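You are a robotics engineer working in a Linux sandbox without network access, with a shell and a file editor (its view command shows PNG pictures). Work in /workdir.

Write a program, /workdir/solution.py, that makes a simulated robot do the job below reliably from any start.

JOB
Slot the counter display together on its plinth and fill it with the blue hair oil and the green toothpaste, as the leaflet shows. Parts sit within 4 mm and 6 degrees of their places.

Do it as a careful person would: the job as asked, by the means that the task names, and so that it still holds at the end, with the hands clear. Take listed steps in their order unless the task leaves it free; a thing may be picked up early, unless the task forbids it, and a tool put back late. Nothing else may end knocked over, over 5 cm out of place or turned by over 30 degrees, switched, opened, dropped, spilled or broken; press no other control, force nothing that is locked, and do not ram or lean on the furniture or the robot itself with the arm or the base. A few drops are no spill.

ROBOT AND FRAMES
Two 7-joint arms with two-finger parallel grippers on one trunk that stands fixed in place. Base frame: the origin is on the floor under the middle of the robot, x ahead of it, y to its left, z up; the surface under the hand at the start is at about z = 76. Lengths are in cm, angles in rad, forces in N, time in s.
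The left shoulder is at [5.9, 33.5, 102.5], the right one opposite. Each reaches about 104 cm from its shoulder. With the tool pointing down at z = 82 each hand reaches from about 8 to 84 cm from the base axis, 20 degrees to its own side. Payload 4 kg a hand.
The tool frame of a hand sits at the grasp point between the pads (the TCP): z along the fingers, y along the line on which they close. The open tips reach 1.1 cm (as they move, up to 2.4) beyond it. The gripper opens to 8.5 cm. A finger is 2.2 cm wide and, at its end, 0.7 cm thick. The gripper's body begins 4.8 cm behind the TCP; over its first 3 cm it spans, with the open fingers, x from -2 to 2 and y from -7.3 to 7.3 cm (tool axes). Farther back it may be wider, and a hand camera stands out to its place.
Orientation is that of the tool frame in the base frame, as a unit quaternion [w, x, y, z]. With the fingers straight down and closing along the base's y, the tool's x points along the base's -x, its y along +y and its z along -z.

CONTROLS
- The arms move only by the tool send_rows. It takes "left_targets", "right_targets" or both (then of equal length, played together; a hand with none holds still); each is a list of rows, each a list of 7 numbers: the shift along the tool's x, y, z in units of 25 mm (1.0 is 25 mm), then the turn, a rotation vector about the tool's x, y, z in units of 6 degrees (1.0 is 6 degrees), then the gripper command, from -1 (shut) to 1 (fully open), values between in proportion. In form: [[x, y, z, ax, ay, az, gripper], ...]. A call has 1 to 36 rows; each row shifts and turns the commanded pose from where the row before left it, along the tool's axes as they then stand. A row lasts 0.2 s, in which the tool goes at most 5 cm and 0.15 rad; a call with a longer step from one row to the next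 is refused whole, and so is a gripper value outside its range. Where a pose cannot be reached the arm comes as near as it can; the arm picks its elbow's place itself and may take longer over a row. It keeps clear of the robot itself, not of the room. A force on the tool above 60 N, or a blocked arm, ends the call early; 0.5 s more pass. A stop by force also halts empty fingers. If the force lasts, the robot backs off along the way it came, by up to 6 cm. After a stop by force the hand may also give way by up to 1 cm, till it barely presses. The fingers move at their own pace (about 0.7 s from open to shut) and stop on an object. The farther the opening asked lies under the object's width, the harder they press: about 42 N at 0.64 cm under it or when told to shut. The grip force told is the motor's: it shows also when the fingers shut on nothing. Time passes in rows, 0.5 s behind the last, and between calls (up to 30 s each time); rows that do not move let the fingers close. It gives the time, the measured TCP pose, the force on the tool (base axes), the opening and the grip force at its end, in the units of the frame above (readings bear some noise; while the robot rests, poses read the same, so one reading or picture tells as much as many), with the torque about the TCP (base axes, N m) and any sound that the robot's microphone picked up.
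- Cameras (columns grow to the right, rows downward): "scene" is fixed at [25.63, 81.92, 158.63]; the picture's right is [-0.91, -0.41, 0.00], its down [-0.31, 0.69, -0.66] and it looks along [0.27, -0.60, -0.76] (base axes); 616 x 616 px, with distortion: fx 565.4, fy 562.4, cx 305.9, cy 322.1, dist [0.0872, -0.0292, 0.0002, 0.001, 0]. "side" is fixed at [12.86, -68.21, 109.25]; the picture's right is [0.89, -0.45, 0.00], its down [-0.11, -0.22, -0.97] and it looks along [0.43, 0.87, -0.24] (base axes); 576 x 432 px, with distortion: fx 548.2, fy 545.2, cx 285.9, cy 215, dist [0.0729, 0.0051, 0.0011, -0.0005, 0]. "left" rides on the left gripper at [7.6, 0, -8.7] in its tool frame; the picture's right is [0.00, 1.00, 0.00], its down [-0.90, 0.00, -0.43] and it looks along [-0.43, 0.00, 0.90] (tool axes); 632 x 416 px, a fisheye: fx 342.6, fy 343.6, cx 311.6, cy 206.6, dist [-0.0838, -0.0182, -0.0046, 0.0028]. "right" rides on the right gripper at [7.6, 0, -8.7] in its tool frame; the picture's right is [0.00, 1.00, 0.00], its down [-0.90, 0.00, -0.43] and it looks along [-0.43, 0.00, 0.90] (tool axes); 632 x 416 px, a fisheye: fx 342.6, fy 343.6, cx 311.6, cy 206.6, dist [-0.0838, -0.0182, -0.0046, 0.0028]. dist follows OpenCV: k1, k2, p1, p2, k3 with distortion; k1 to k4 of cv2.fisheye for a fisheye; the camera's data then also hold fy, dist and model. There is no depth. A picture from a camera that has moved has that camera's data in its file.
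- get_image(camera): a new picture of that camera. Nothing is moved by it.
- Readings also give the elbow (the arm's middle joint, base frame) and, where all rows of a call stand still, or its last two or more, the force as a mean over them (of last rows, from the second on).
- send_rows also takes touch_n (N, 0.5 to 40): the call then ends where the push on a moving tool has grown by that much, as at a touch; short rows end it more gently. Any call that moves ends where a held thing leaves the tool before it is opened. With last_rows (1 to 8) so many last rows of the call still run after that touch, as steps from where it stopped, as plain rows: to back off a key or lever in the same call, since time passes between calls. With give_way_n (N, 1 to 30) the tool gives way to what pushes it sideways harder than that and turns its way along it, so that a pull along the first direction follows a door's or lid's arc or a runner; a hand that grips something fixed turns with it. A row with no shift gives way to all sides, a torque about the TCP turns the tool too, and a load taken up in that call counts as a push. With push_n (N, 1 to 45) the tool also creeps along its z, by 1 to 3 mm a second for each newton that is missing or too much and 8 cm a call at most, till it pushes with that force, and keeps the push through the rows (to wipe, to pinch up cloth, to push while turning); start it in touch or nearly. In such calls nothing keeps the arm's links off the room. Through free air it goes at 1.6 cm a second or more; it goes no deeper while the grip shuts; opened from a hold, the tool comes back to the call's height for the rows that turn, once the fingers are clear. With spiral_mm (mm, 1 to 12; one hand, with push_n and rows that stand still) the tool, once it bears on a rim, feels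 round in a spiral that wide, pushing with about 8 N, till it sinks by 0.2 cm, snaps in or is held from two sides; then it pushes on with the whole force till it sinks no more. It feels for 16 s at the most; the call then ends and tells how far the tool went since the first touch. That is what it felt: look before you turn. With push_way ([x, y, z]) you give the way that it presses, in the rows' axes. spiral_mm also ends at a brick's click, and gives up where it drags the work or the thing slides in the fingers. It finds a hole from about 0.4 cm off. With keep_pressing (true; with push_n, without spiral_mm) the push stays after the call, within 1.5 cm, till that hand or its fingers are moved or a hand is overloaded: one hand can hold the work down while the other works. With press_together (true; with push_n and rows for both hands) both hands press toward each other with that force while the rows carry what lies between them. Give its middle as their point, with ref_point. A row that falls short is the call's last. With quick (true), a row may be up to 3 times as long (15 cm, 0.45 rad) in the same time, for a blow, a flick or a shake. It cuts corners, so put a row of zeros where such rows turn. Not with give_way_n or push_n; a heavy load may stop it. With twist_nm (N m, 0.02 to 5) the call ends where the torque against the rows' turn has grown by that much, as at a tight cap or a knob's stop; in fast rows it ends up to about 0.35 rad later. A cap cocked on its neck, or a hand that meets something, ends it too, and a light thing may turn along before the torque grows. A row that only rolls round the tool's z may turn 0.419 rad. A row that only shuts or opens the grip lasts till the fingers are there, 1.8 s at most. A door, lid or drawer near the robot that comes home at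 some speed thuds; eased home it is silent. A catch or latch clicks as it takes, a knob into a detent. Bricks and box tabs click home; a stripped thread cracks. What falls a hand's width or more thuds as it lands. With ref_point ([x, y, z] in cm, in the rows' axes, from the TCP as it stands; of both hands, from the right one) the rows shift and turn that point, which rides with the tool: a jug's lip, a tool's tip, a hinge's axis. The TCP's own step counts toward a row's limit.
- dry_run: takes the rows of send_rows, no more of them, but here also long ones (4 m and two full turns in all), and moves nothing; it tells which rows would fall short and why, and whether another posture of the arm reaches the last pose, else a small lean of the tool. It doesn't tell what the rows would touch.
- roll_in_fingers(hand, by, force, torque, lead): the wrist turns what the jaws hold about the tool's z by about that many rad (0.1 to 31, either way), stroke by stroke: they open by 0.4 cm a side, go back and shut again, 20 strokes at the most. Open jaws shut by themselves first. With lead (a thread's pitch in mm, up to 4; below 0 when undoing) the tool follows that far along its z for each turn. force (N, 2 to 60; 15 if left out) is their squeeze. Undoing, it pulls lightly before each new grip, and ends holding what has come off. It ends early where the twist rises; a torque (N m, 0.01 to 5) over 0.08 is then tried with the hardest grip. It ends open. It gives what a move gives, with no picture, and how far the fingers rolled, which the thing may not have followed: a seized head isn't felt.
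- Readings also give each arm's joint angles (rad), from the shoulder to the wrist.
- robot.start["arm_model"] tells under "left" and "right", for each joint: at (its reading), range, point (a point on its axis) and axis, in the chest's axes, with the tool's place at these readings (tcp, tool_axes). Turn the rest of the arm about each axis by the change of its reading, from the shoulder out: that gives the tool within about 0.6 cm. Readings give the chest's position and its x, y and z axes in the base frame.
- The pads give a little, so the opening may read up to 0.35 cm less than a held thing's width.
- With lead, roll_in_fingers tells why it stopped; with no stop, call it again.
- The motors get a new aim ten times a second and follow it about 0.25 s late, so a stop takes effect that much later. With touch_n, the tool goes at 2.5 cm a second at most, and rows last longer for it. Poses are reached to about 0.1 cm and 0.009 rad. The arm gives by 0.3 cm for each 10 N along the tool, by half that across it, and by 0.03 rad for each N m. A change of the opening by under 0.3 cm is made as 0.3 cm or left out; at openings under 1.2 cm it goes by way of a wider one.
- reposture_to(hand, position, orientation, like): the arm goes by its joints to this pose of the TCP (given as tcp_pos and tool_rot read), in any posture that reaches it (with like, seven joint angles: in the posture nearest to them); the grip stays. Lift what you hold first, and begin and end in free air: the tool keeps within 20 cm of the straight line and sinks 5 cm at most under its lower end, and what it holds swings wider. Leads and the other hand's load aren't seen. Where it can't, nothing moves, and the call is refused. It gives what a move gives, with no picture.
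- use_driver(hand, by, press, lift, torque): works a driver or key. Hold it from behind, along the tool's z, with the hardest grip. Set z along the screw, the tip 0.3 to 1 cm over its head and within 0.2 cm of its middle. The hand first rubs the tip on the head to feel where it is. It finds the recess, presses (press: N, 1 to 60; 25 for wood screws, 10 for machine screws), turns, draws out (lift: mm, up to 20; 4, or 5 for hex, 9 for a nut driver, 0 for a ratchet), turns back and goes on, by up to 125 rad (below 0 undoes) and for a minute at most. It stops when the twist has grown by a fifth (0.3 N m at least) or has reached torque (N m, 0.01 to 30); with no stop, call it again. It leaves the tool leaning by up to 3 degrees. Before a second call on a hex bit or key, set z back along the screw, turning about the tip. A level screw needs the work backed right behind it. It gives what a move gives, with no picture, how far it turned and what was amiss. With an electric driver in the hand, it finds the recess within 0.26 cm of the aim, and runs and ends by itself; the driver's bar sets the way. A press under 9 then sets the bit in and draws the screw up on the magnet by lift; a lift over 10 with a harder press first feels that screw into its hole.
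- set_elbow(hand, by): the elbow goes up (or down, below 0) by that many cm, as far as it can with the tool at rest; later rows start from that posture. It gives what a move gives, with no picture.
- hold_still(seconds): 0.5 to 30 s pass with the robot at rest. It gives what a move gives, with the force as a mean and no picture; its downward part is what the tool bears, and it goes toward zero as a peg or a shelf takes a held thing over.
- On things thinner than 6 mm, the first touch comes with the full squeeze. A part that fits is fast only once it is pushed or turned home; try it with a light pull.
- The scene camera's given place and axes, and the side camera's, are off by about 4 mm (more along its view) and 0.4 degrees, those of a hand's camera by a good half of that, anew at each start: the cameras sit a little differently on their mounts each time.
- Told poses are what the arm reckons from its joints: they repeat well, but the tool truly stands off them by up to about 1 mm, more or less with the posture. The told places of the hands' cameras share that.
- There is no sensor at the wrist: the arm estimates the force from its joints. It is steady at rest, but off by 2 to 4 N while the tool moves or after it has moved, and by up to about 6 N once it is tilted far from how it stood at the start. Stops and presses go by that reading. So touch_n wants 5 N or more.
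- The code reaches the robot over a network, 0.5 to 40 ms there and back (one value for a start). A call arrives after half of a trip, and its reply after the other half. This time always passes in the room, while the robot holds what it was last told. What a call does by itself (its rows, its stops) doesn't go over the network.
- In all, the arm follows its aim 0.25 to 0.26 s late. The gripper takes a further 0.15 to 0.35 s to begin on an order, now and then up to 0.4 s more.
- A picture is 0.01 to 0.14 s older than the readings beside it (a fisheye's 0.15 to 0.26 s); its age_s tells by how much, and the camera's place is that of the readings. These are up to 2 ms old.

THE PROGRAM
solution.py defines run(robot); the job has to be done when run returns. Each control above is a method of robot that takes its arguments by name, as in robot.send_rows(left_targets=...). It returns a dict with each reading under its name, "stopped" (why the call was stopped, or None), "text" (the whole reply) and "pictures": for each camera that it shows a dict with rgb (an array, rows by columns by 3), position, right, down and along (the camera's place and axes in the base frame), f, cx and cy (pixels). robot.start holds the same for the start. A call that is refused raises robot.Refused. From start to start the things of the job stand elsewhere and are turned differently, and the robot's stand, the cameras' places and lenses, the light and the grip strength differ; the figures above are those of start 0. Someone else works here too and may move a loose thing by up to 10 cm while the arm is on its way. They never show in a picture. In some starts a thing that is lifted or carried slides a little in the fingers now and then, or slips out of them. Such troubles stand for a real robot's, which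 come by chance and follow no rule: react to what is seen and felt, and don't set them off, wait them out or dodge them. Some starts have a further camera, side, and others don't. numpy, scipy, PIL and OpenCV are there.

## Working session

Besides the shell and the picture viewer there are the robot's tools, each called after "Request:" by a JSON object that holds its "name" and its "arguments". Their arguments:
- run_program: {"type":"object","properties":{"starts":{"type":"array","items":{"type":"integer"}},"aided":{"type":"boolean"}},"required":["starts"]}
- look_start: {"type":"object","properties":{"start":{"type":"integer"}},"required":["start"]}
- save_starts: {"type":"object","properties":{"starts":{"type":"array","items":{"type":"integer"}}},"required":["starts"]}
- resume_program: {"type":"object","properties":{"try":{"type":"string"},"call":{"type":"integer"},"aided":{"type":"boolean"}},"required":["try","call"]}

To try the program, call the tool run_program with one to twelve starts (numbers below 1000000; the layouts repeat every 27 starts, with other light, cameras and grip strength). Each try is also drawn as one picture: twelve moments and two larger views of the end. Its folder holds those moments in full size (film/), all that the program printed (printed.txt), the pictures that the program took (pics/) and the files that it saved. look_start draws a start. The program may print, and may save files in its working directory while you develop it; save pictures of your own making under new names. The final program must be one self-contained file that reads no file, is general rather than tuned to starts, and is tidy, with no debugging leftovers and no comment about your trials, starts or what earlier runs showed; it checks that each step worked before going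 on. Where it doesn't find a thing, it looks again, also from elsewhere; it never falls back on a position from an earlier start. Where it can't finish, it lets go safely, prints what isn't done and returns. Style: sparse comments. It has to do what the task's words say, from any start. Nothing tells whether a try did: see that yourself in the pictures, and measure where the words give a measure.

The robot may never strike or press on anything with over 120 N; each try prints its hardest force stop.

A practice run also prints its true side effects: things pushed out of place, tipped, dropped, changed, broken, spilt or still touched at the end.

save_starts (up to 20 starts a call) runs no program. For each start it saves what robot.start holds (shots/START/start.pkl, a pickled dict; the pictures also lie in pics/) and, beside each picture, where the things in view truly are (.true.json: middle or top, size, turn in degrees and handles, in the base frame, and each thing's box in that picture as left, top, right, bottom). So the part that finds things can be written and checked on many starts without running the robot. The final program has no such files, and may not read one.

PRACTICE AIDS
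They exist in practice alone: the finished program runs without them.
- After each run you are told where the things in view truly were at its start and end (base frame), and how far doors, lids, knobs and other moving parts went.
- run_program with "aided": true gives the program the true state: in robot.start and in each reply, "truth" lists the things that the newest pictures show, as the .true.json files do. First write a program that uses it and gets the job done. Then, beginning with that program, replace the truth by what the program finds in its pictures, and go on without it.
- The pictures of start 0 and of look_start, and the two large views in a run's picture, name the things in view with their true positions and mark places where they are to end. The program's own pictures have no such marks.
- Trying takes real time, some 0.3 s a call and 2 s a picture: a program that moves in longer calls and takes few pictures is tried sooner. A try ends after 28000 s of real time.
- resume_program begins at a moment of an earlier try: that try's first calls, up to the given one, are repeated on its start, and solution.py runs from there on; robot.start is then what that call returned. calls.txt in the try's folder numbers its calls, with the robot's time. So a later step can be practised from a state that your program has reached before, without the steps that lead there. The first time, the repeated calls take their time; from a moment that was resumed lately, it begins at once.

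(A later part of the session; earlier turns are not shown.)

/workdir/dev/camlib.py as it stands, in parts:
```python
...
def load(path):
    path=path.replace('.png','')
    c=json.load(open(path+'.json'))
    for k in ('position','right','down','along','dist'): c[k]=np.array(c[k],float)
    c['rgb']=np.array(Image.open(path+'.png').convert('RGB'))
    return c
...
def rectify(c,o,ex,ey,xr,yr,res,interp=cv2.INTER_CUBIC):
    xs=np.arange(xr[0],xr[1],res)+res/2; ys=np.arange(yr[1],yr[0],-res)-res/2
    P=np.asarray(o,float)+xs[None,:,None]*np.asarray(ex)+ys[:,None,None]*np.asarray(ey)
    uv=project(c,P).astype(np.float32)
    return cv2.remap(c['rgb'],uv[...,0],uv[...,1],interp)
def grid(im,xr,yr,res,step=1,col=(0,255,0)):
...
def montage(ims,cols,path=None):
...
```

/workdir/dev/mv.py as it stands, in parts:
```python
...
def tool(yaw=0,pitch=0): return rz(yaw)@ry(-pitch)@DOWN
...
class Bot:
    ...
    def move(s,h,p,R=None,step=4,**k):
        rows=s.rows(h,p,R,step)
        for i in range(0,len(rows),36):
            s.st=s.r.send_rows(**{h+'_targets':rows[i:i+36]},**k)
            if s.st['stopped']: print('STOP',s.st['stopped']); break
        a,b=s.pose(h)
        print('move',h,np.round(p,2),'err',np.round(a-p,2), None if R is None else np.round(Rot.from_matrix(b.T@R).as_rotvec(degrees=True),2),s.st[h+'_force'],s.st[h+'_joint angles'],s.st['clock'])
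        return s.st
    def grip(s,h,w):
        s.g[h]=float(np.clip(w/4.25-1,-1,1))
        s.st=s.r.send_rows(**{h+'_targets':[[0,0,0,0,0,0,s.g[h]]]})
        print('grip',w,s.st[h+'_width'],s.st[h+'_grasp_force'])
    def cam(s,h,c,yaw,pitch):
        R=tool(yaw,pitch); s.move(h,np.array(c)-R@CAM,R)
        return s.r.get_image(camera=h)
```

View /workdir/pics/a.png

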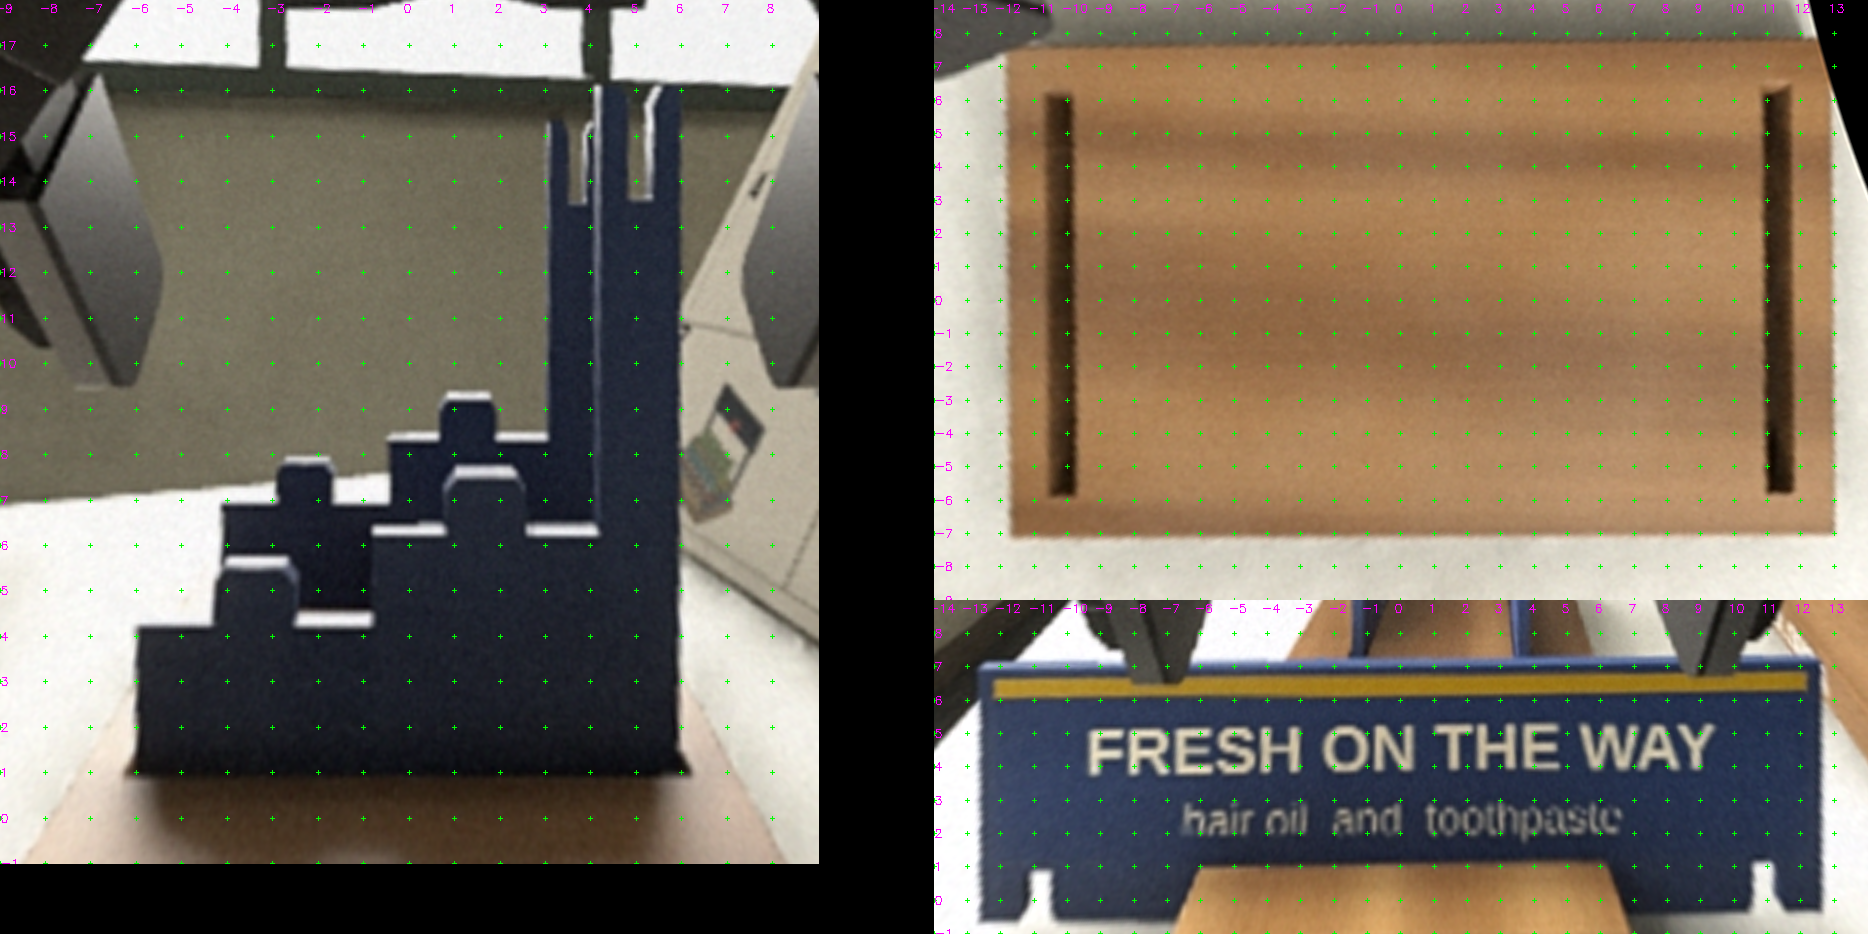

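View /workdir/pics/b.png

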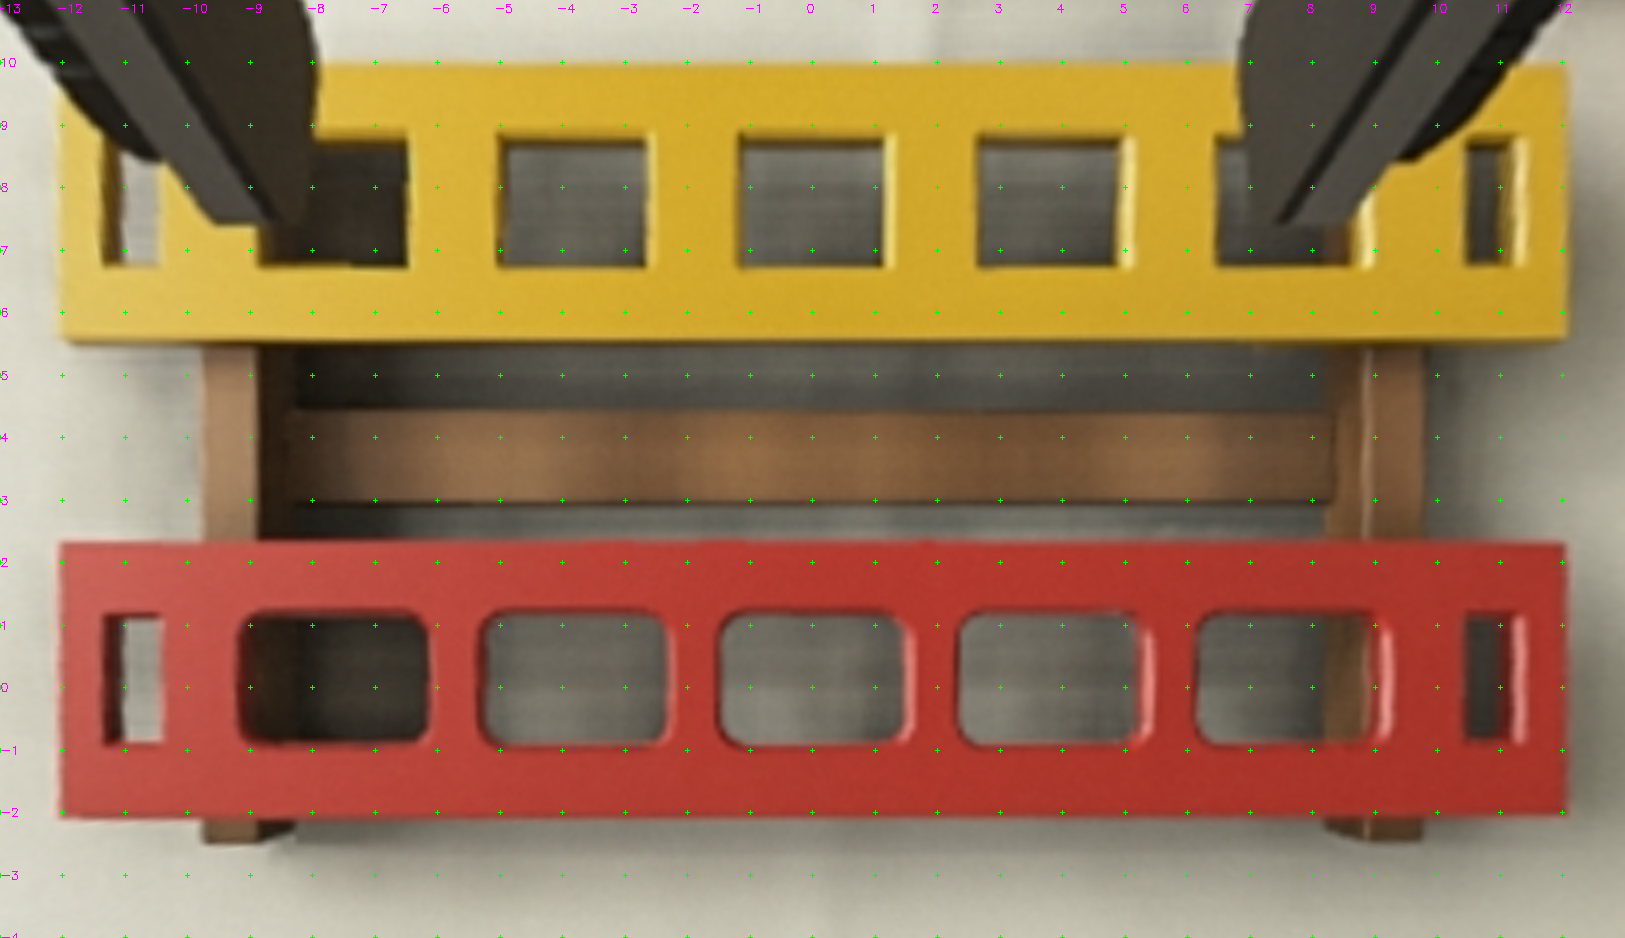

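```bash
cd /workdir
cat dev/mv.py - > solution.py <<'E'
def run(robot):
    b=Bot(robot)
    b.move('left',[45,20,100],tool(0))
    for i in range(3):
        b.st=robot.send_rows(left_targets=[[0,0,0,0,0,0,1]]); print(b.st['left_tcp_pos'],b.st['left_tool_rot'])
    for d in (0.02,0.02,0.02,0.02,-0.02,-0.02,-0.02,-0.02,1,-1,1,-1):
        b.st=robot.send_rows(left_targets=[[d,0,0,0,0,0,1]]); print(d,b.st['left_tcp_pos'],b.st['left_tool_rot'])
    for rows in ([[-4,0,0,0,0,0,1]],[[-4,0,0,0,0,0,1],[-14,0,0,0,0,0,1]],[[0,0,0,0,0,10,1],[0,0,0,0,0,15,1]],[[0,-16,-4,0,0,0,1]]):
        t=time.time();r=robot.dry_run(left_targets=rows); r.pop('truth',None); print(r,time.time()-t)
    b.move('left',[45,12,100],tool(90))
    b.cam('right',[45,-16,106],90,62)
    for w in (4.4,2,0.6):
        b.grip('left',w); robot.get_image(camera='right'); robot.get_image(camera='left')
    b.move('left',[45,12,100],tool(0)); robot.get_image(camera='right')
    b.move('left',[45,12,90],tool(0)); robot.get_image(camera='right')
    b.move('left',[45,12,90],tool(90)); robot.get_image(camera='right')
    b.move('left',[45,12,100],tool(179)); 
    b.move('left',[45,12,100],tool(270)); robot.get_image(camera='right')
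    b.move('right',[40,-35,110],tool(0))
    b.grip('left',8.5)
    b.cam('left',[48,27,104],270,0)
    b.cam('left',[58,16,104],180,0)
    b.cam('left',[58.5,14.6,92],161,-15)
    b.cam('left',[55,5,95],71,5)
    b.cam('left',[46,10,104],90,0)
    b.cam('left',[36,20,104],0,0)
    b.cam('left',[38,21.6,92],-19,-15)
    b.cam('left',[36,20,110],0,0)
    b.cam('left',[42,42.4,104],-12,0)
    b.cam('left',[36,43.7,98],-12,20)
    b.cam('left',[36,43.7,112],-12,0)
    b.cam('right',[40,-12,104],0,0)
    b.cam('right',[46,-22,104],90,0)
    b.cam('right',[56,-12,104],179,0)
    b.cam('right',[72,-12,104],179,0)
    b.cam('right',[62,4,102],260,10)
    b.cam('right',[46,0,104],270,0)
E
```

```text
(no output)
```

Request:
{"name": "run_program", "arguments": {"starts": [0], "aided": true}}

```text
start 0: the program ran to its end; ended at 74 s after 77 calls; force stops 0; side effects: none; picture: runs/005_start0/film.png
truly, at the start (base frame, cm): display plinth middle [48.3, 18.1, 77.1], turned 161.0 degrees; blue side panel middle [54.1, 48.0, 84.8], turned -102.0 degrees; blue side panel middle [52.4, 40.2, 84.8], turned -102.0 degrees; red shelf middle [41.9, -12.6, 77.8], turned -82.0 degrees; yellow shelf middle [49.4, -11.5, 77.8], turned -82.0 degrees; header card middle [36.5, 47.8, 80.2], turned -96.0 degrees; blue hair oil bottle middle [62.2, -2.2, 81.8], turned -101.0 degrees; green toothpaste carton middle [68.1, -3.4, 82.1], turned -101.0 degrees; blue hair oil bottle middle [61.3, -6.9, 81.8], turned -101.0 degrees; green toothpaste carton middle [67.2, -8.1, 82.1], turned -101.0 degrees; blue hair oil bottle middle [60.4, -11.6, 81.8], turned -101.0 degrees; green toothpaste carton middle [66.3, -12.8, 82.1], turned -101.0 degrees; blue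 hair oil bottle middle [59.4, -16.3, 81.8], turned -101.0 degrees; green toothpaste carton middle [65.3, -17.5, 82.1], turned -101.0 degrees; blue hair oil bottle middle [58.5, -21.0, 81.8], turned -101.0 degrees; green toothpaste carton middle [64.4, -22.2, 82.1], turned -101.0 degrees
truly, at the end (base frame, cm): display plinth middle [48.3, 18.1, 77.1], turned 161.0 degrees; blue side panel middle [54.1, 48.0, 84.8], turned -102.0 degrees; blue side panel middle [52.4, 40.2, 84.8], turned -102.0 degrees; red shelf middle [41.9, -12.6, 77.8], turned -82.0 degrees; yellow shelf middle [49.4, -11.5, 77.8], turned -82.0 degrees; header card middle [36.5, 47.8, 80.2], turned -96.0 degrees; blue hair oil bottle middle [62.2, -2.2, 81.8], turned -101.0 degrees; green toothpaste carton middle [68.1, -3.4, 82.1], turned -101.0 degrees; blue hair oil bottle middle [61.3, -6.9, 81.8], turned -101.0 degrees; green toothpaste carton middle [67.2, -8.1, 82.1], turned -101.0 degrees; blue hair oil bottle middle [60.4, -11.6, 81.8], turned -101.0 degrees; green toothpaste carton middle [66.3, -12.8, 82.1], turned -101.0 degrees; blue hair oil bottle middle [59.4, -16.3, 81.8], turned -101.0 degrees; green toothpaste carton middle [65.3, -17.5, 82.1], turned -101.0 degrees; blue hair oil bottle middle [58.5, -21.0, 81.8], turned -101.0 degrees; green toothpaste carton middle [64.4, -22.2, 82.1], turned -101.0 degrees
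19.4 95.3] err [ 0.03  0.01 -0.02] [-0.24 -0.08  0.32] [0.5, 0.9, 0.4] [0.52, 0.408, 0.297, 1.669, -0.129, 1.087, -1.763] 41.4
move left [50.4 16.  95.3] err [-0.04  0.01  0.  ] [-0.11 -0.11 -0.23] [1.6, 1.8, 1.6] [0.314, 0.476, -0.075, 1.546, 0.04, 1.119, -0.394] 44.3
move left [53.69 16.26 81.63] err [-0.01 -0.07  0.1 ] [ 0.03 -0.16 -0.05] [0.5, 2.2, 1.7] [0.262, 0.613, -0.108, 1.904, 0.178, 0.368, -0.164] 45.6
move left [57.71 12.88 87.  ] err [ 0.04  0.01 -0.07] [ 0.28  0.13 -0.  ] [1.4, 1.7, -0.2] [0.134, 0.819, -0.543, 1.33, 0.522, 1.15, 1.136] 48.6
move left [46.  17.6 95.3] err [-0.04  0.04 -0.05] [-0.32 -0.16 -0.08] [1.6, 0.0, 0.5] [-0.056, 0.443, -0.6, 1.698, 0.279, 1.084, 0.942] 50.1
move left [43.6 20.  95.3] err [-0.07  0.03  0.03] [-0.34 -0.23  0.23] [1.0, 0.1, 0.2] [-0.393, 0.524, -1.058, 1.78, 0.496, 1.136, 2.313] 53.0
move left [42.81 19.94 81.63] err [ 0.06 -0.01 -0.07] [ 0.27 -0.31 -0.25] [1.1, -0.7, 1.3] [-0.201, 0.913, -0.925, 1.717, 0.681, 1.187, 2.503] 54.4
move left [ 43.6  20.  101.3] err [-0.09 -0.04  0.12] [0.11 0.57 0.23] [1.0, 1.1, 1.0] [-0.433, 0.443, -1.11, 1.665, 0.419, 1.286, 2.381] 55.9
move left [49.43 40.82 95.3 ] err [-0.01  0.18 -0.21] [-0.59 -0.17 -0.06] [1.4, 1.6, -0.1] [-0.874, 0.696, -1.162, 1.634, 0.653, 1.265, 2.941] 57.6
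move left [45.9  41.6  92.42] err [ 0.01 -0.08  0.16] [ 0.7   0.19 -0.25] [-0.7, 0.5, 0.8] [-1.312, 0.696, -1.48, 2.11, 0.979, 0.792, 2.679] 58.8
move left [ 43.43  42.12 103.3 ] err [ 0.11  0.1  -0.02] [-0.58 -0.05  0.07] [2.7, 1.2, -1.2] [-1.141, 0.628, -1.496, 1.637, 0.62, 1.47, 2.941] 60.0
move right [ 47.6 -12.   95.3] err [-0.02 -0.03  0.14] [ 0.46 -0.23  0.  ] [-0.5, -0.2, -0.1] [-0.241, 0.904, -1.429, 1.55, 0.892, 1.466, 1.918] 62.9
move right [ 46.  -14.4  95.3] err [-0.2   0.23 -0.05] [-0.32 -0.16 -4.13] [-1.1, -0.2, 0.5] [-0.178, 1.372, -2.073, 1.646, 1.311, 2.047, 3.06] 66.8
move right [ 48.4  -11.87  95.3 ] err [-2.6  -2.31 -0.05] [ -0.13  -0.38 -93.13] [-0.9, -0.5, 0.4] [-0.178, 1.372, -2.073, 1.646, 1.311, 2.047, 3.06] 67.5
move right [ 64.4  -11.87  95.3 ] err [-18.6   -2.31  -0.06] [ -0.13  -0.38 -93.13] [-1.0, -0.4, 0.3] [-0.178, 1.372, -2.073, 1.646, 1.311, 2.047, 3.06] 68.2
move right [60.44 -4.86 94.75] err [-14.77  -9.27   0.38] [ -14.93   -1.36 -172.97] [-0.6, -0.5, 0.9] [-0.178, 1.374, -2.073, 1.653, 1.311, 2.046, 3.063] 68.9
move right [46.  -7.6 95.3] err [ 0.   -0.02  0.12] [ 0.08  0.08 -0.16] [-0.3, -0.9, -0.4] [-0.096, 0.819, -1.271, 1.522, 0.791, 1.389, 0.339] 73.9
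```

```bash
cd /workdir; head -36 runs/005_start0/printed.txt | cut -c1-900; ls runs/005_start0/pics | grep png | tr '\n' ' '; cat > /tmp/a.py <<'E'
import sys; sys.path.insert(0,'/workdir/dev')
from camlib import *
fs=sorted(glob.glob('runs/005_start0/pics/*right.png'))[1:8]
print(fs)
ims=[]
for f,z in zip(fs,(100,100,100,100,90,90,100)):
    c=load(f); xr=(-13,13);yr=(-4,22)
    ims.append(grid(rectify(c,[45,12,z],[1,0,0],[0,0,1],xr,yr,0.042),xr,yr,0.042,2))
    ims[-1]=(255*(ims[-1]/255.)**0.6).astype(np.uint8)
montage([ims[i] for i in (0,1,2,3,4,6)],3,'pics/a.png')
E
python3 /tmp/a.py
```

```text
move left [ 45  20 100] err [-0.03  0.01 -0.02] [ 0.   -0.23  0.  ] [0.8, 0.8, 0.8] [-0.297, 0.424, -0.881, 1.644, 0.34, 1.239, 2.487] 1.2
[45.06, 19.98, 99.99] [-0.001, 0.002, 1.0, 0.001]
[45.06, 19.98, 100.0] [-0.001, 0.002, 1.0, 0.001]
[45.06, 19.98, 100.0] [-0.001, 0.002, 1.0, 0.001]
0.02 [44.96, 19.93, 100.0] [-0.001, 0.002, 1.0, 0.001]
0.02 [44.96, 19.94, 100.01] [-0.001, 0.002, 1.0, 0.001]
0.02 [44.81, 20.0, 99.98] [-0.001, 0.002, 1.0, 0.001]
0.02 [44.82, 20.0, 99.99] [-0.001, 0.002, 1.0, 0.001]
-0.02 [44.82, 20.0, 99.99] [-0.001, 0.002, 1.0, 0.001]
-0.02 [44.9, 19.98, 100.01] [-0.001, 0.002, 1.0, 0.001]
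-0.02 [45.0, 20.04, 100.02] [0.0, 0.002, 1.0, 0.001]
-0.02 [45.0, 20.03, 100.0] [-0.001, 0.002, 1.0, 0.001]
1 [42.48, 19.97, 100.02] [0.001, 0.002, 1.0, 0.002]
-1 [45.03, 20.02, 99.99] [-0.002, 0.002, 1.0, 0.001]
1 [42.5, 19.98, 100.01] [0.0, 0.002, 1.0, 0.002]
-1 [45.02, 19.98, 100.04] [-0.002, 0.002, 1.0, 0.001]
{'stopped': None, 'text': 'every row is in reach', 'every row is in reach': '', 'pictures': {}} 0.05816173553466797
{'stopped': None, 'text': 'left hand would fall short: row 2 (row 2: joint 4 at its end (1 is at the shoulder); short by 17.4 cm and 0.0 rad; no clear posture reaches the last pose from here)', 'left hand would fall short': 'row 2 (row 2: joint 4 at its end (1 is at the shoulder); short by 17.4 cm and 0.0 rad; no clear posture reaches the last pose from here)', 'pictures': {}} 0.2895379066467285
{'stopped': None, 'text': 'left hand would fall short: row 2 (row 2: joint 6, 7 at its end (1 is at the shoulder); short by 0.2 cm and 1.187 rad; another posture of the arm reaches the last pose)', 'left hand would fall short': 'row 2 (row 2: joint 6, 7 at its end (1 is at the shoulder); short by 0.2 cm and 1.187 rad; another posture of the arm reaches the last pose)', 'pictures': {}} 0.27051782608032227
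{'stopped': None, 'text': 'left hand would fall short: row 1 (row 1: the arm would meet the other arm; short by 9.2 cm and 0.0 rad; no clear posture reaches the last pose from here; it does with the tool turned by [-0.524, 0.0, 0.0] rad about the base axes)', 'left hand would fall short': 'row 1 (row 1: the arm would meet the other arm; short by 9.2 cm and 0.0 rad; no clear posture reaches the last pose from here; it does with the tool turned by [-0.524, 0.0, 0.0] rad about the base axes)', 'pictures': {}} 0.26473426818847656
move left [ 45  12 100] err [0.06 0.02 0.01] [-0.16  0.    0.08] [0.6, 2.1, 1.1] [0.148, 0.407, -0.497, 1.552, 0.202, 1.232, 0.89] 14.8
move right [ 45.    -4.75 108.63] err [-0.04 -0.32 -0.05] [-0.78 -0.6  -1.61] [-0.9, 0.0, 0.5] [-0.143, 1.799, -2.848, 1.885, 1.501, 1.778, 3.06] 18.5
grip 4.4 4.45 0.1
grip 2 2.05 0.0
grip 0.6 0.68 0.1
move left [ 45  12 100] err [-0.01 -0.03  0.03] [0.   0.11 0.23] [0.7, 1.9, -0.8] [-0.072, 0.499, -0.874, 1.545, 0.393, 1.281, 2.283] 25.5
move left [45 12 90] err [-0.09 -0.06 -0.03] [0.11 0.   0.23] [1.0, -0.6, 0.8] [-0.021, 0.614, -0.796, 1.726, 0.506, 1.019, 2.182] 26.6
move left [45 12 90] err [ 0.04  0.03 -0.03] [-0.08 -0.24 -0.32] [0.4, 1.2, 0.1] [0.222, 0.51, -0.389, 1.735, 0.23, 0.939, 0.873] 29.6
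move left [ 45  12 100] err [0.1  0.   0.13] [-0.   -0.23  0.08] [1.7, 2.2, -1.3] [0.459, 0.36, -0.045, 1.564, 0.019, 1.215, -0.492] 32.5
move left [ 45  12 100] err [-0.03  0.05 -0.07] [-0.32  0.    0.16] [1.4, 1.8, -0.1] [0.681, 0.365, 0.271, 1.571, -0.105, 1.227, -1.962] 35.4
move right [ 40 -35 110] err [ 0.02 -0.02  0.15] [-0.34  0.23  0.  ] [-0.5, 0.8, 0.9] [-1.009, 0.761, -1.936, 1.588, 0.73, 1.808, 2.3] 38.5
grip 8.5 8.51 0.1
move left [48.  19.4 95.3] err [ 0.03  0.01 -0.02] [-0.24 -0.08  0.32] [0.5, 0.9, 0.4] [0.52, 0.408, 0.297, 1.669, -0.129, 1.087, -1.763] 41.4
move left [50.4 16.  95.3] err [-0.04  0.01  0.  ] [-0.11 -0.11 -0.23] [1.6, 1.8, 1.6] [0.314, 0.476, -0.075, 1.546, 0.04, 1.119, -0.394] 44.3
move left [53.69 16.26 81.63] err [-0.01 -0.07  0.1 ] [ 0.03 -0.16 -0.05] [0.5, 2.2, 1.7] [0.262, 0.613, -0.108, 1.904, 0.178, 0.368, -0.164] 45.6
move left [57.71 12.88 87.  ] err [ 0.04  0.01 -0.07] [ 0.28  0.13 -0.  ] [1.4, 1.7, -0.2] [0.134, 0.819, -0.543, 1.33, 0.522, 1.15, 1.136] 48.6
000_left.png 000_right.png 000_scene.png 000_side.png 026_right.png 028_right.png 029_left.png 031_right.png 032_left.png 034_right.png 035_left.png 038_right.png 040_right.png 042_right.png 046_right.png 051_left.png 054_left.png 056_left.png 058_left.png 061_left.png 063_left.png 065_left.png 068_left.png 070_left.png 072_left.png 074_left.png 077_right.png 079_right.png 081_right.png 084_right.png 086_right.png 089_right.png ['runs/005_start0/pics/026_right.png', 'runs/005_start0/pics/028_right.png', 'runs/005_start0/pics/031_right.png', 'runs/005_start0/pics/034_right.png', 'runs/005_start0/pics/038_right.png', 'runs/005_start0/pics/040_right.png', 'runs/005_start0/pics/042_right.png']
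```

View /workdir/pics/a.png

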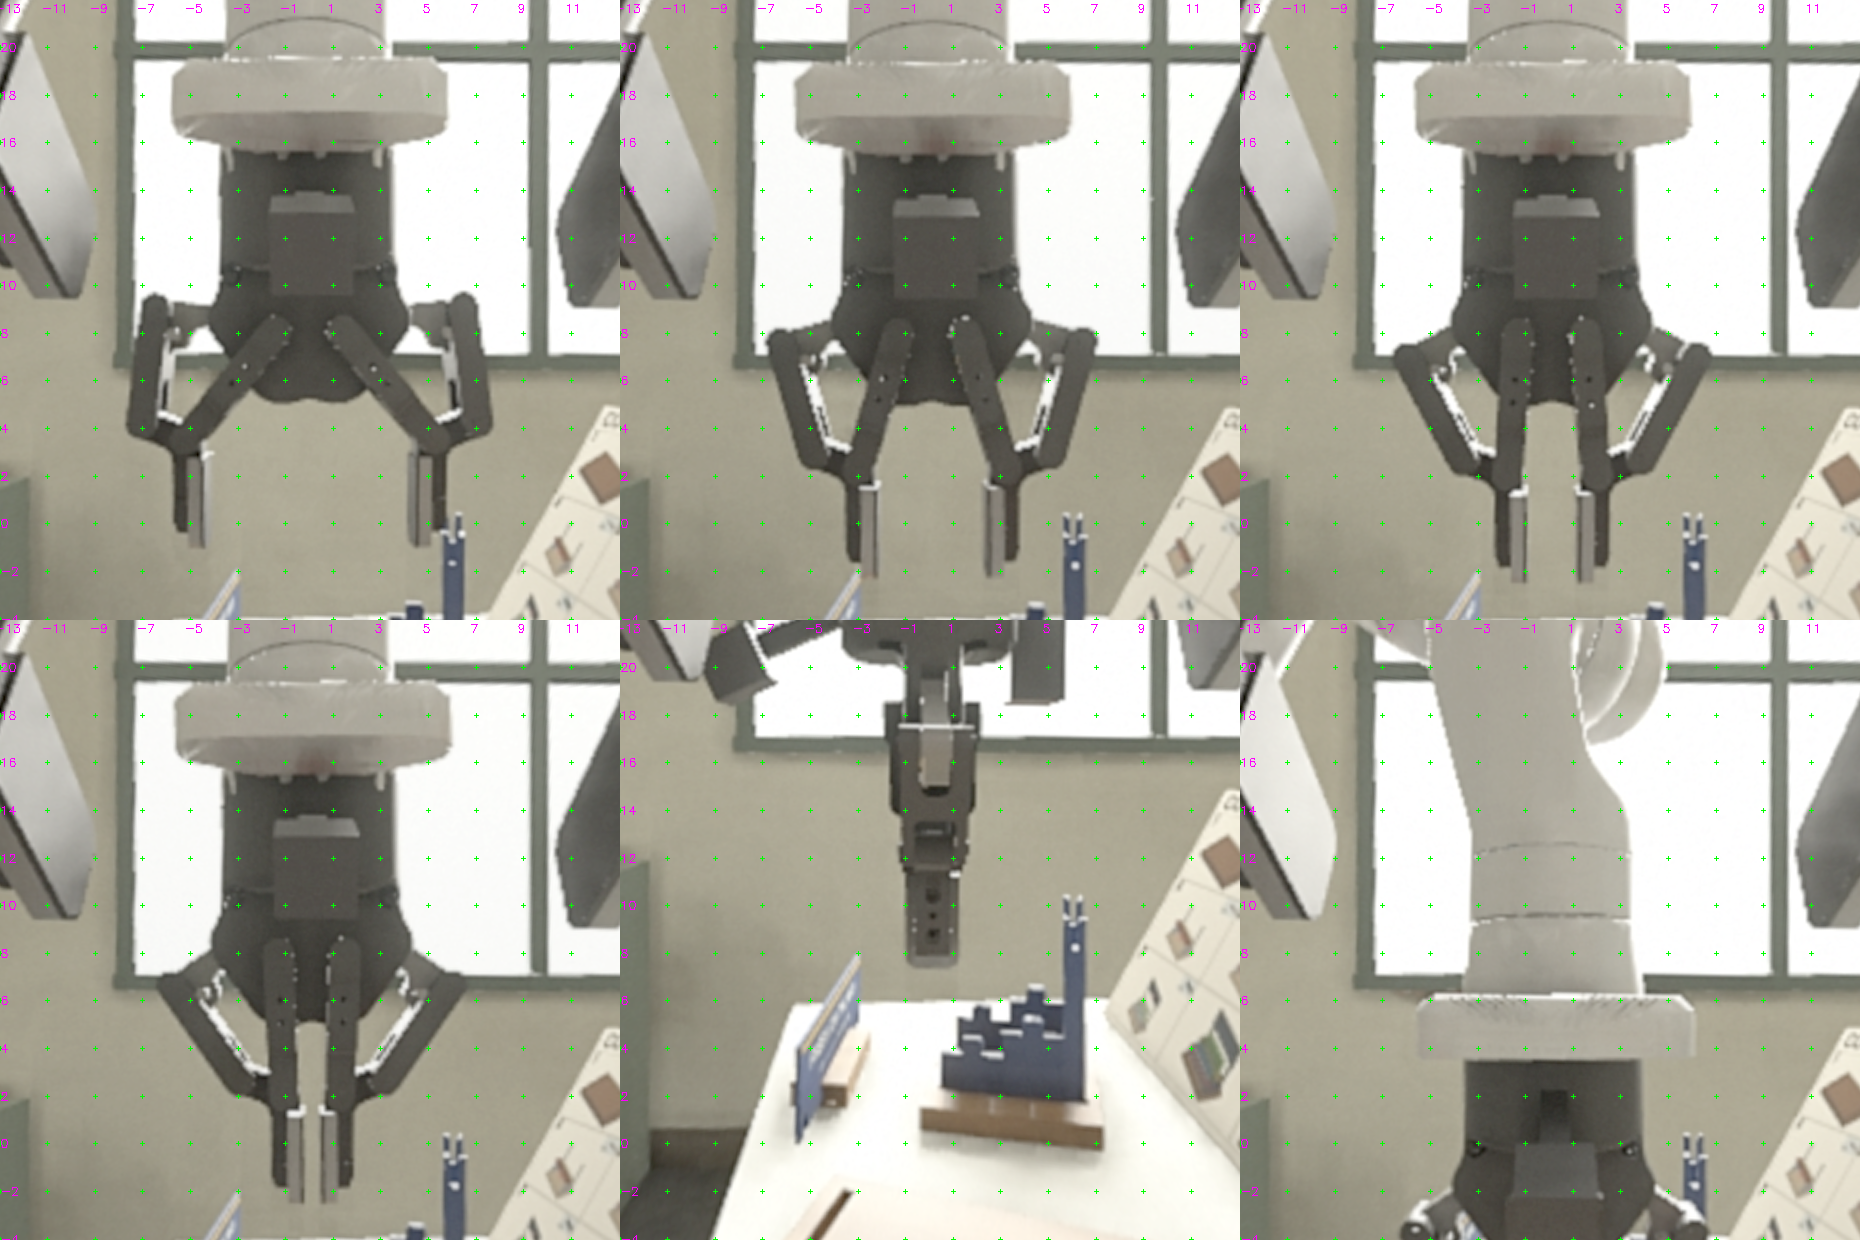

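```bash
cd /workdir
mkdir -p src; cat > src/a_geom.py <<'E'
"""Builds the counter display and fills it, in the leaflet's order. Lengths are in cm, angles in rad."""
import itertools

import cv2
import numpy as np
from scipy import ndimage
from scipy.spatial.transform import Rotation

TABLE = 76.0
HANDS = ("left", "right")
X, Y, Z = np.eye(3)
DEG = np.pi / 180


class Trouble(Exception):
    pass


# ---------------------------------------------------------------- poses

def rot(vector):
    return cv2.Rodrigues(np.asarray(vector, float))[0]


def rotvec(matrix):
    return Rotation.from_matrix(matrix[:3, :3]).as_rotvec()


def pose(position=(0, 0, 0), rotation=np.eye(3)):
    T = np.eye(4)
    T[:3, :3], T[:3, 3] = rotation, position
    return T


def inv(T):
    return pose(-T[:3, :3].T @ T[:3, 3], T[:3, :3].T)


def apply(T, points):
    return np.asarray(points, float) @ T[:3, :3].T + T[:3, 3]


def shifted(T, by):
    return pose(T[:3, 3] + by, T[:3, :3])


def nudge(six):
    return pose(six[:3], rot(six[3:]))


def offset(A, B):
    D = inv(A) @ B
    return np.r_[D[:3, 3], rotvec(D)]


def apart(A, B):
    d = offset(A, B)
    return np.linalg.norm(d[:3]), np.linalg.norm(d[3:])


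def unit(v):
    return v / (np.linalg.norm(v, axis=-1, keepdims=True) + 1e-12)


def wrap(angle):
    return (angle + np.pi) % (2 * np.pi) - np.pi


def heading(v):
    return np.arctan2(v[1], v[0])


class Boxes:
    """Oriented boxes, for lines of sight and for clearances."""

    def __init__(self, items):
        items = list(items)
        self.R = np.array([T[:3, :3] for T, _ in items], np.float32).reshape(-1, 3, 3)
        self.centre = np.array([T[:3, 3] for T, _ in items], np.float32).reshape(-1, 3)
        self.half = np.array([h for _, h in items], np.float32).reshape(-1, 3)

    def hide(self, eye, points, grow=0.0):
        if not len(self.half) or not len(points):
            return np.zeros(len(points), bool)
        origin = ((eye - self.centre)[:, None] @ self.R).astype(np.float32)
        step = 1 / ((points - eye).astype(np.float32) @ self.R + 1e-9)
        middle, spread = -origin * step, (self.half[:, None] + grow) * np.abs(step)
        lo, hi = middle - spread, middle + spread
        enter = np.maximum(np.maximum(lo[..., 0], lo[..., 1]), lo[..., 2])
        leave = np.minimum(np.minimum(hi[..., 0], hi[..., 1]), hi[..., 2])
        return ((enter < leave) & (enter < 1) & (enter > 0)).any(0)

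    def gap(self, points, limit=6.0):
        lo, hi = points.min(0), points.max(0)
        span = (np.abs(self.R) @ self.half[..., None])[..., 0] + limit
        near = ((self.centre + span > lo) & (self.centre - span < hi)).all(1)
        if not near.any():
            return limit
        q = np.abs((points.astype(np.float32) - self.centre[near, None]) @ self.R[near]) - self.half[near, None]
        inside = np.minimum(np.maximum(np.maximum(q[..., 0], q[..., 1]), q[..., 2]), 0)
        out = np.maximum(q, 0)
        return min(limit, float((np.sqrt(np.einsum("bpk,bpk->bp", out, out)) + inside).min()))


def box(x0, x1, y0, y1, z0, z1):
    lo, hi = np.array([x0, y0, z0], float), np.array([x1, y1, z1], float)
    return pose((lo + hi) / 2), np.abs(hi - lo) / 2


def beam(a, b, half_x, half_y):
    a, b = np.asarray(a, float), np.asarray(b, float)
    z = unit(b - a)
    y = unit(np.cross(z, X if abs(z[0]) < 0.9 else Y))
    return pose((a + b) / 2, np.c_[np.cross(y, z), y, z]), np.array([half_x, half_y, np.linalg.norm(b - a) / 2])


def moved(T, boxes):
    return [(T @ B, half) for B, half in boxes]


def lattice(boxes, step, inset=0.0, shell=False):
    out = []
    for T, half in boxes:
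        half = np.maximum(half - inset, 0)
        axes = [np.linspace(-h, h, int(np.ceil(2 * h / step)) + 1) for h in half]
        grid = np.stack(np.meshgrid(*axes), -1).reshape(-1, 3)
        out.append(apply(T, grid[(np.abs(grid) > half - 1e-6).any(1)] if shell else grid))
    return np.vstack(out)

E
cat > src/b_shapes.py <<'E'

# ---------------------------------------------------------------- the parts; each has its origin in the middle of its foot

SPAN = 10.8                       # grooves, shelf slots and header notches, from the middle
PITCH = 3.8
PLINTH_TOP, GROOVE_FLOOR = 2.2, 0.6
RED_TAB, YELLOW_TAB, FORK = (-3.4, 4.5), (1.7, 6.5), (5.1, 14.0)    # y and z of the seats on a side panel
NOTCH = 1.5


def prism(loops, axis, lo, hi):
    """Edges of an extruded outline (anticlockwise) with holes (clockwise): ends, face normals, sharpness."""
    w, u, v = np.roll(np.eye(3), -axis, 0)
    edges = []
    for loop in loops:
        corners = np.array([a * u + b * v for a, b in loop])
        ends = np.roll(corners, -1, 0)
        normals = unit(np.cross(ends - corners, w))
        for a, b, n, before in zip(corners, ends, normals, np.roll(normals, 1, 0)):
            edges += [(a + lo * w, b + lo * w, n, -w, True), (a + hi * w, b + hi * w, n, w, True),
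                      (a + lo * w, a + hi * w, n, before, n @ before < 0.6)]
    return edges


def oblong(x, y, length, width, radius=0.0):
    loop = []
    for k, (sx, sy) in enumerate(((1, 1), (-1, 1), (-1, -1), (1, -1))):
        for a in (k + np.linspace(0, 1, 3 if radius else 1)) * np.pi / 2:
            loop.append((x + sx * (length / 2 - radius) + radius * np.cos(a),
                         y + sy * (width / 2 - radius) + radius * np.sin(a)))
    return loop


def loft(sections, sides=24):
    """Edges of a smooth body through sections of (height, half length, half width, squareness)."""
    a = (np.arange(sides) + 0.5) * 2 * np.pi / sides
    c, s = np.cos(a), np.sin(a)
    rings = [np.c_[rx * np.sign(c) * np.abs(c) ** (2 / e), ry * np.sign(s) * np.abs(s) ** (2 / e), np.full(sides, z)]
             for z, rx, ry, e in sections]
    edges = []
    for k, (low, high) in enumerate(zip(rings, rings[1:])):
        normals = unit(np.cross(np.roll(low, -1, 0) - low, high - low))
        for i in range(sides):
            edges.append((low[i], high[i], normals[i], normals[i - 1], False))
            if k == 0:
                edges.append((low[i - 1], low[i], normals[i - 1], -Z, True))
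            if k == len(rings) - 2:
                edges.append((high[i - 1], high[i], normals[i - 1], Z, True))
    return edges


class Shape:
    def __init__(self, colour, edges, boxes, painted=None, step=0.3):
        rows = []
        for a, b, n1, n2, sharp in edges:
            count = max(1, int(round(np.linalg.norm(b - a) / step)))
            rows += [np.r_[a + (b - a) * (i + 0.5) / count, (b - a) / count, n1, n2, sharp] for i in range(count)]
        rows = np.array(rows)
        self.points, self.along, self.n1, self.n2 = (rows[:, i:i + 3] for i in (0, 3, 6, 9))
        self.sharp = rows[:, 12] > 0
        self.colour, self.boxes, self.solid = colour, boxes, Boxes(boxes)
        self.paint = lattice(painted or boxes, 0.7, inset=0.3)
        self.hull = lattice(boxes, 1.0, shell=True)
        self.lo, self.hi = self.hull.min(0), self.hull.max(0)
        self.middle = (self.lo + self.hi) / 2


def plinth_shape():
    edges = prism([oblong(0, 0, 25, 15)], 2, 0, PLINTH_TOP)
    for x in (-SPAN, SPAN):
        edges += prism([oblong(x, 0, 0.9, 12.3)[::-1]], 2, GROOVE_FLOOR, PLINTH_TOP)[1::3]
    return Shape("wood", edges, [box(-12.5, 12.5, -7.5, 7.5, 0, PLINTH_TOP)],
                 [box(-10, 10, -7.3, 7.3, PLINTH_TOP, PLINTH_TOP)], step=0.4)


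def panel_shape():
    def tab(y, z):
        return [(y + 0.9, z), (y + 0.9, z + 0.9), (y + 0.65, z + 1.3), (y - 0.65, z + 1.3), (y - 0.9, z + 0.9), (y - 0.9, z)]

    low, high = RED_TAB[1], YELLOW_TAB[1]
    outline = [(-6, 0), (6, 0), (6, 16.5), (5.6, 16.5), (5.4, 16), (5.4, FORK[1]), (4.8, FORK[1]), (4.8, 16), (4.6, 16.5),
               (4.2, 16.5), (4.2, high), *tab(*YELLOW_TAB), (-0.8, high), (-0.8, low), *tab(*RED_TAB), (-6, low)]
    blocks = [(-6, 6, 0, low), (-0.8, 6, low, high), (4.2, 6, high, FORK[1]), (4.2, 4.6, FORK[1], 16.5), (5.6, 6, FORK[1], 16.5)]
    blocks += [(y - 0.75, y + 0.75, z, z + 1.2) for y, z in (RED_TAB, YELLOW_TAB)]
    return Shape("navy", prism([outline], 0, -0.3, 0.3), [box(-0.3, 0.3, *b) for b in blocks])


def shelf_shape(colour, length, width, radius):
    holes = [(-SPAN, 1.0, 2.15, 0)] + [(i * PITCH, length, width, radius) for i in range(-2, 3)] + [(SPAN, 1.0, 2.15, 0)]
    loops = [oblong(0, 0, 24, 4.4)] + [oblong(x, 0, *size)[::-1] for x, *size in holes]
    cuts = [-12] + [x + s * l / 2 for x, l, _, _ in holes for s in (-1, 1)] + [12]
    boxes = [box(-12, 12, s * width / 2, s * 2.2, 0, 0.5) for s in (-1, 1)]
    boxes += [box(a, b, -width / 2 - 0.1, width / 2 + 0.1, 0, 0.5) for a, b in zip(cuts[::2], cuts[1::2])]
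    return Shape(colour, prism(loops, 2, 0, 0.5), boxes)


def header_shape():
    def notch(x):
        return [(x - 0.7, 0), (x - 0.42, 0.5), (x - 0.42, NOTCH), (x + 0.42, NOTCH), (x + 0.42, 0.5), (x + 0.7, 0)]

    outline = [(-12.5, 0), *notch(-SPAN), *notch(SPAN), (12.5, 0), (12.5, 7.5), (-12.5, 7.5)]
    blocks = [(-12.5, 12.5, NOTCH, 7.5), (-10.1, 10.1, 0, NOTCH), (-12.5, -11.5, 0, NOTCH), (11.5, 12.5, 0, NOTCH)]
    return Shape("navy", prism([[(z, x) for x, z in outline[::-1]]], 1, -0.2, 0.2),
                 [box(a, b, -0.2, 0.2, c, d) for a, b, c, d in blocks])


PLINTH, PANEL, HEADER = plinth_shape(), panel_shape(), header_shape()
YELLOW, RED = shelf_shape("yellow", 2.5, 2.25, 0), shelf_shape("red", 3.15, 2.25, 0.5)
CARTON = Shape("green", prism([oblong(0, 0, 2.1, 1.9)], 2, 0, 11), [box(-1.05, 1.05, -0.95, 0.95, 0, 11)], step=0.2)
BOTTLE = Shape("blue", loft([(0, 1.35, 0.95, 3.5), (6.3, 1.35, 0.95, 3.5), (8.5, 0.7, 0.7, 2), (8.55, 0.8, 0.8, 2), (10.5, 0.8, 0.8, 2)]),
               [box(-1.1, 1.1, -0.75, 0.75, 0, 6.4), box(-0.5, 0.5, -0.5, 0.5, 6.4, 10.5)],
               [box(-0.9, 0.9, -0.7, 0.7, 5.4, 7.6)], step=0.2)

E
cat > /tmp/a.py <<'E'
import sys; sys.path.insert(0,'/workdir/dev')
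from camlib import *
L=lambda n:load(f'runs/004_start0/pics/{n}')
M=lambda n:load(f'runs/005_start0/pics/{n}')
def ax(a): a=np.radians(a); return np.array([np.cos(a),np.sin(a),0]),np.array([-np.sin(a),np.cos(a),0])
Z=np.array([0,0,1.])
def R(c,o,ex,ey,xr,yr,res): return grid(rectify(c,o,ex,ey,xr,yr,res),xr,yr,res)
ex,ey=ax(-101)
a=R(L('044_right'),[60.4,-11.6,76.6],ex,Z,(-4,4),(0,12),0.0145)
b=R(L('042_right'),[60.4,-11.6,76.6],ex,Z,(-4,4),(0,12),0.0145)
c=np.vstack([M('056_left')['rgb'],M('065_left')['rgb']])
c=(255*(c/255.)**0.6).astype(np.uint8)
montage([a,b,c],3,'pics/a.png')
E
python3 /tmp/a.py
```

```text
(no output)
```

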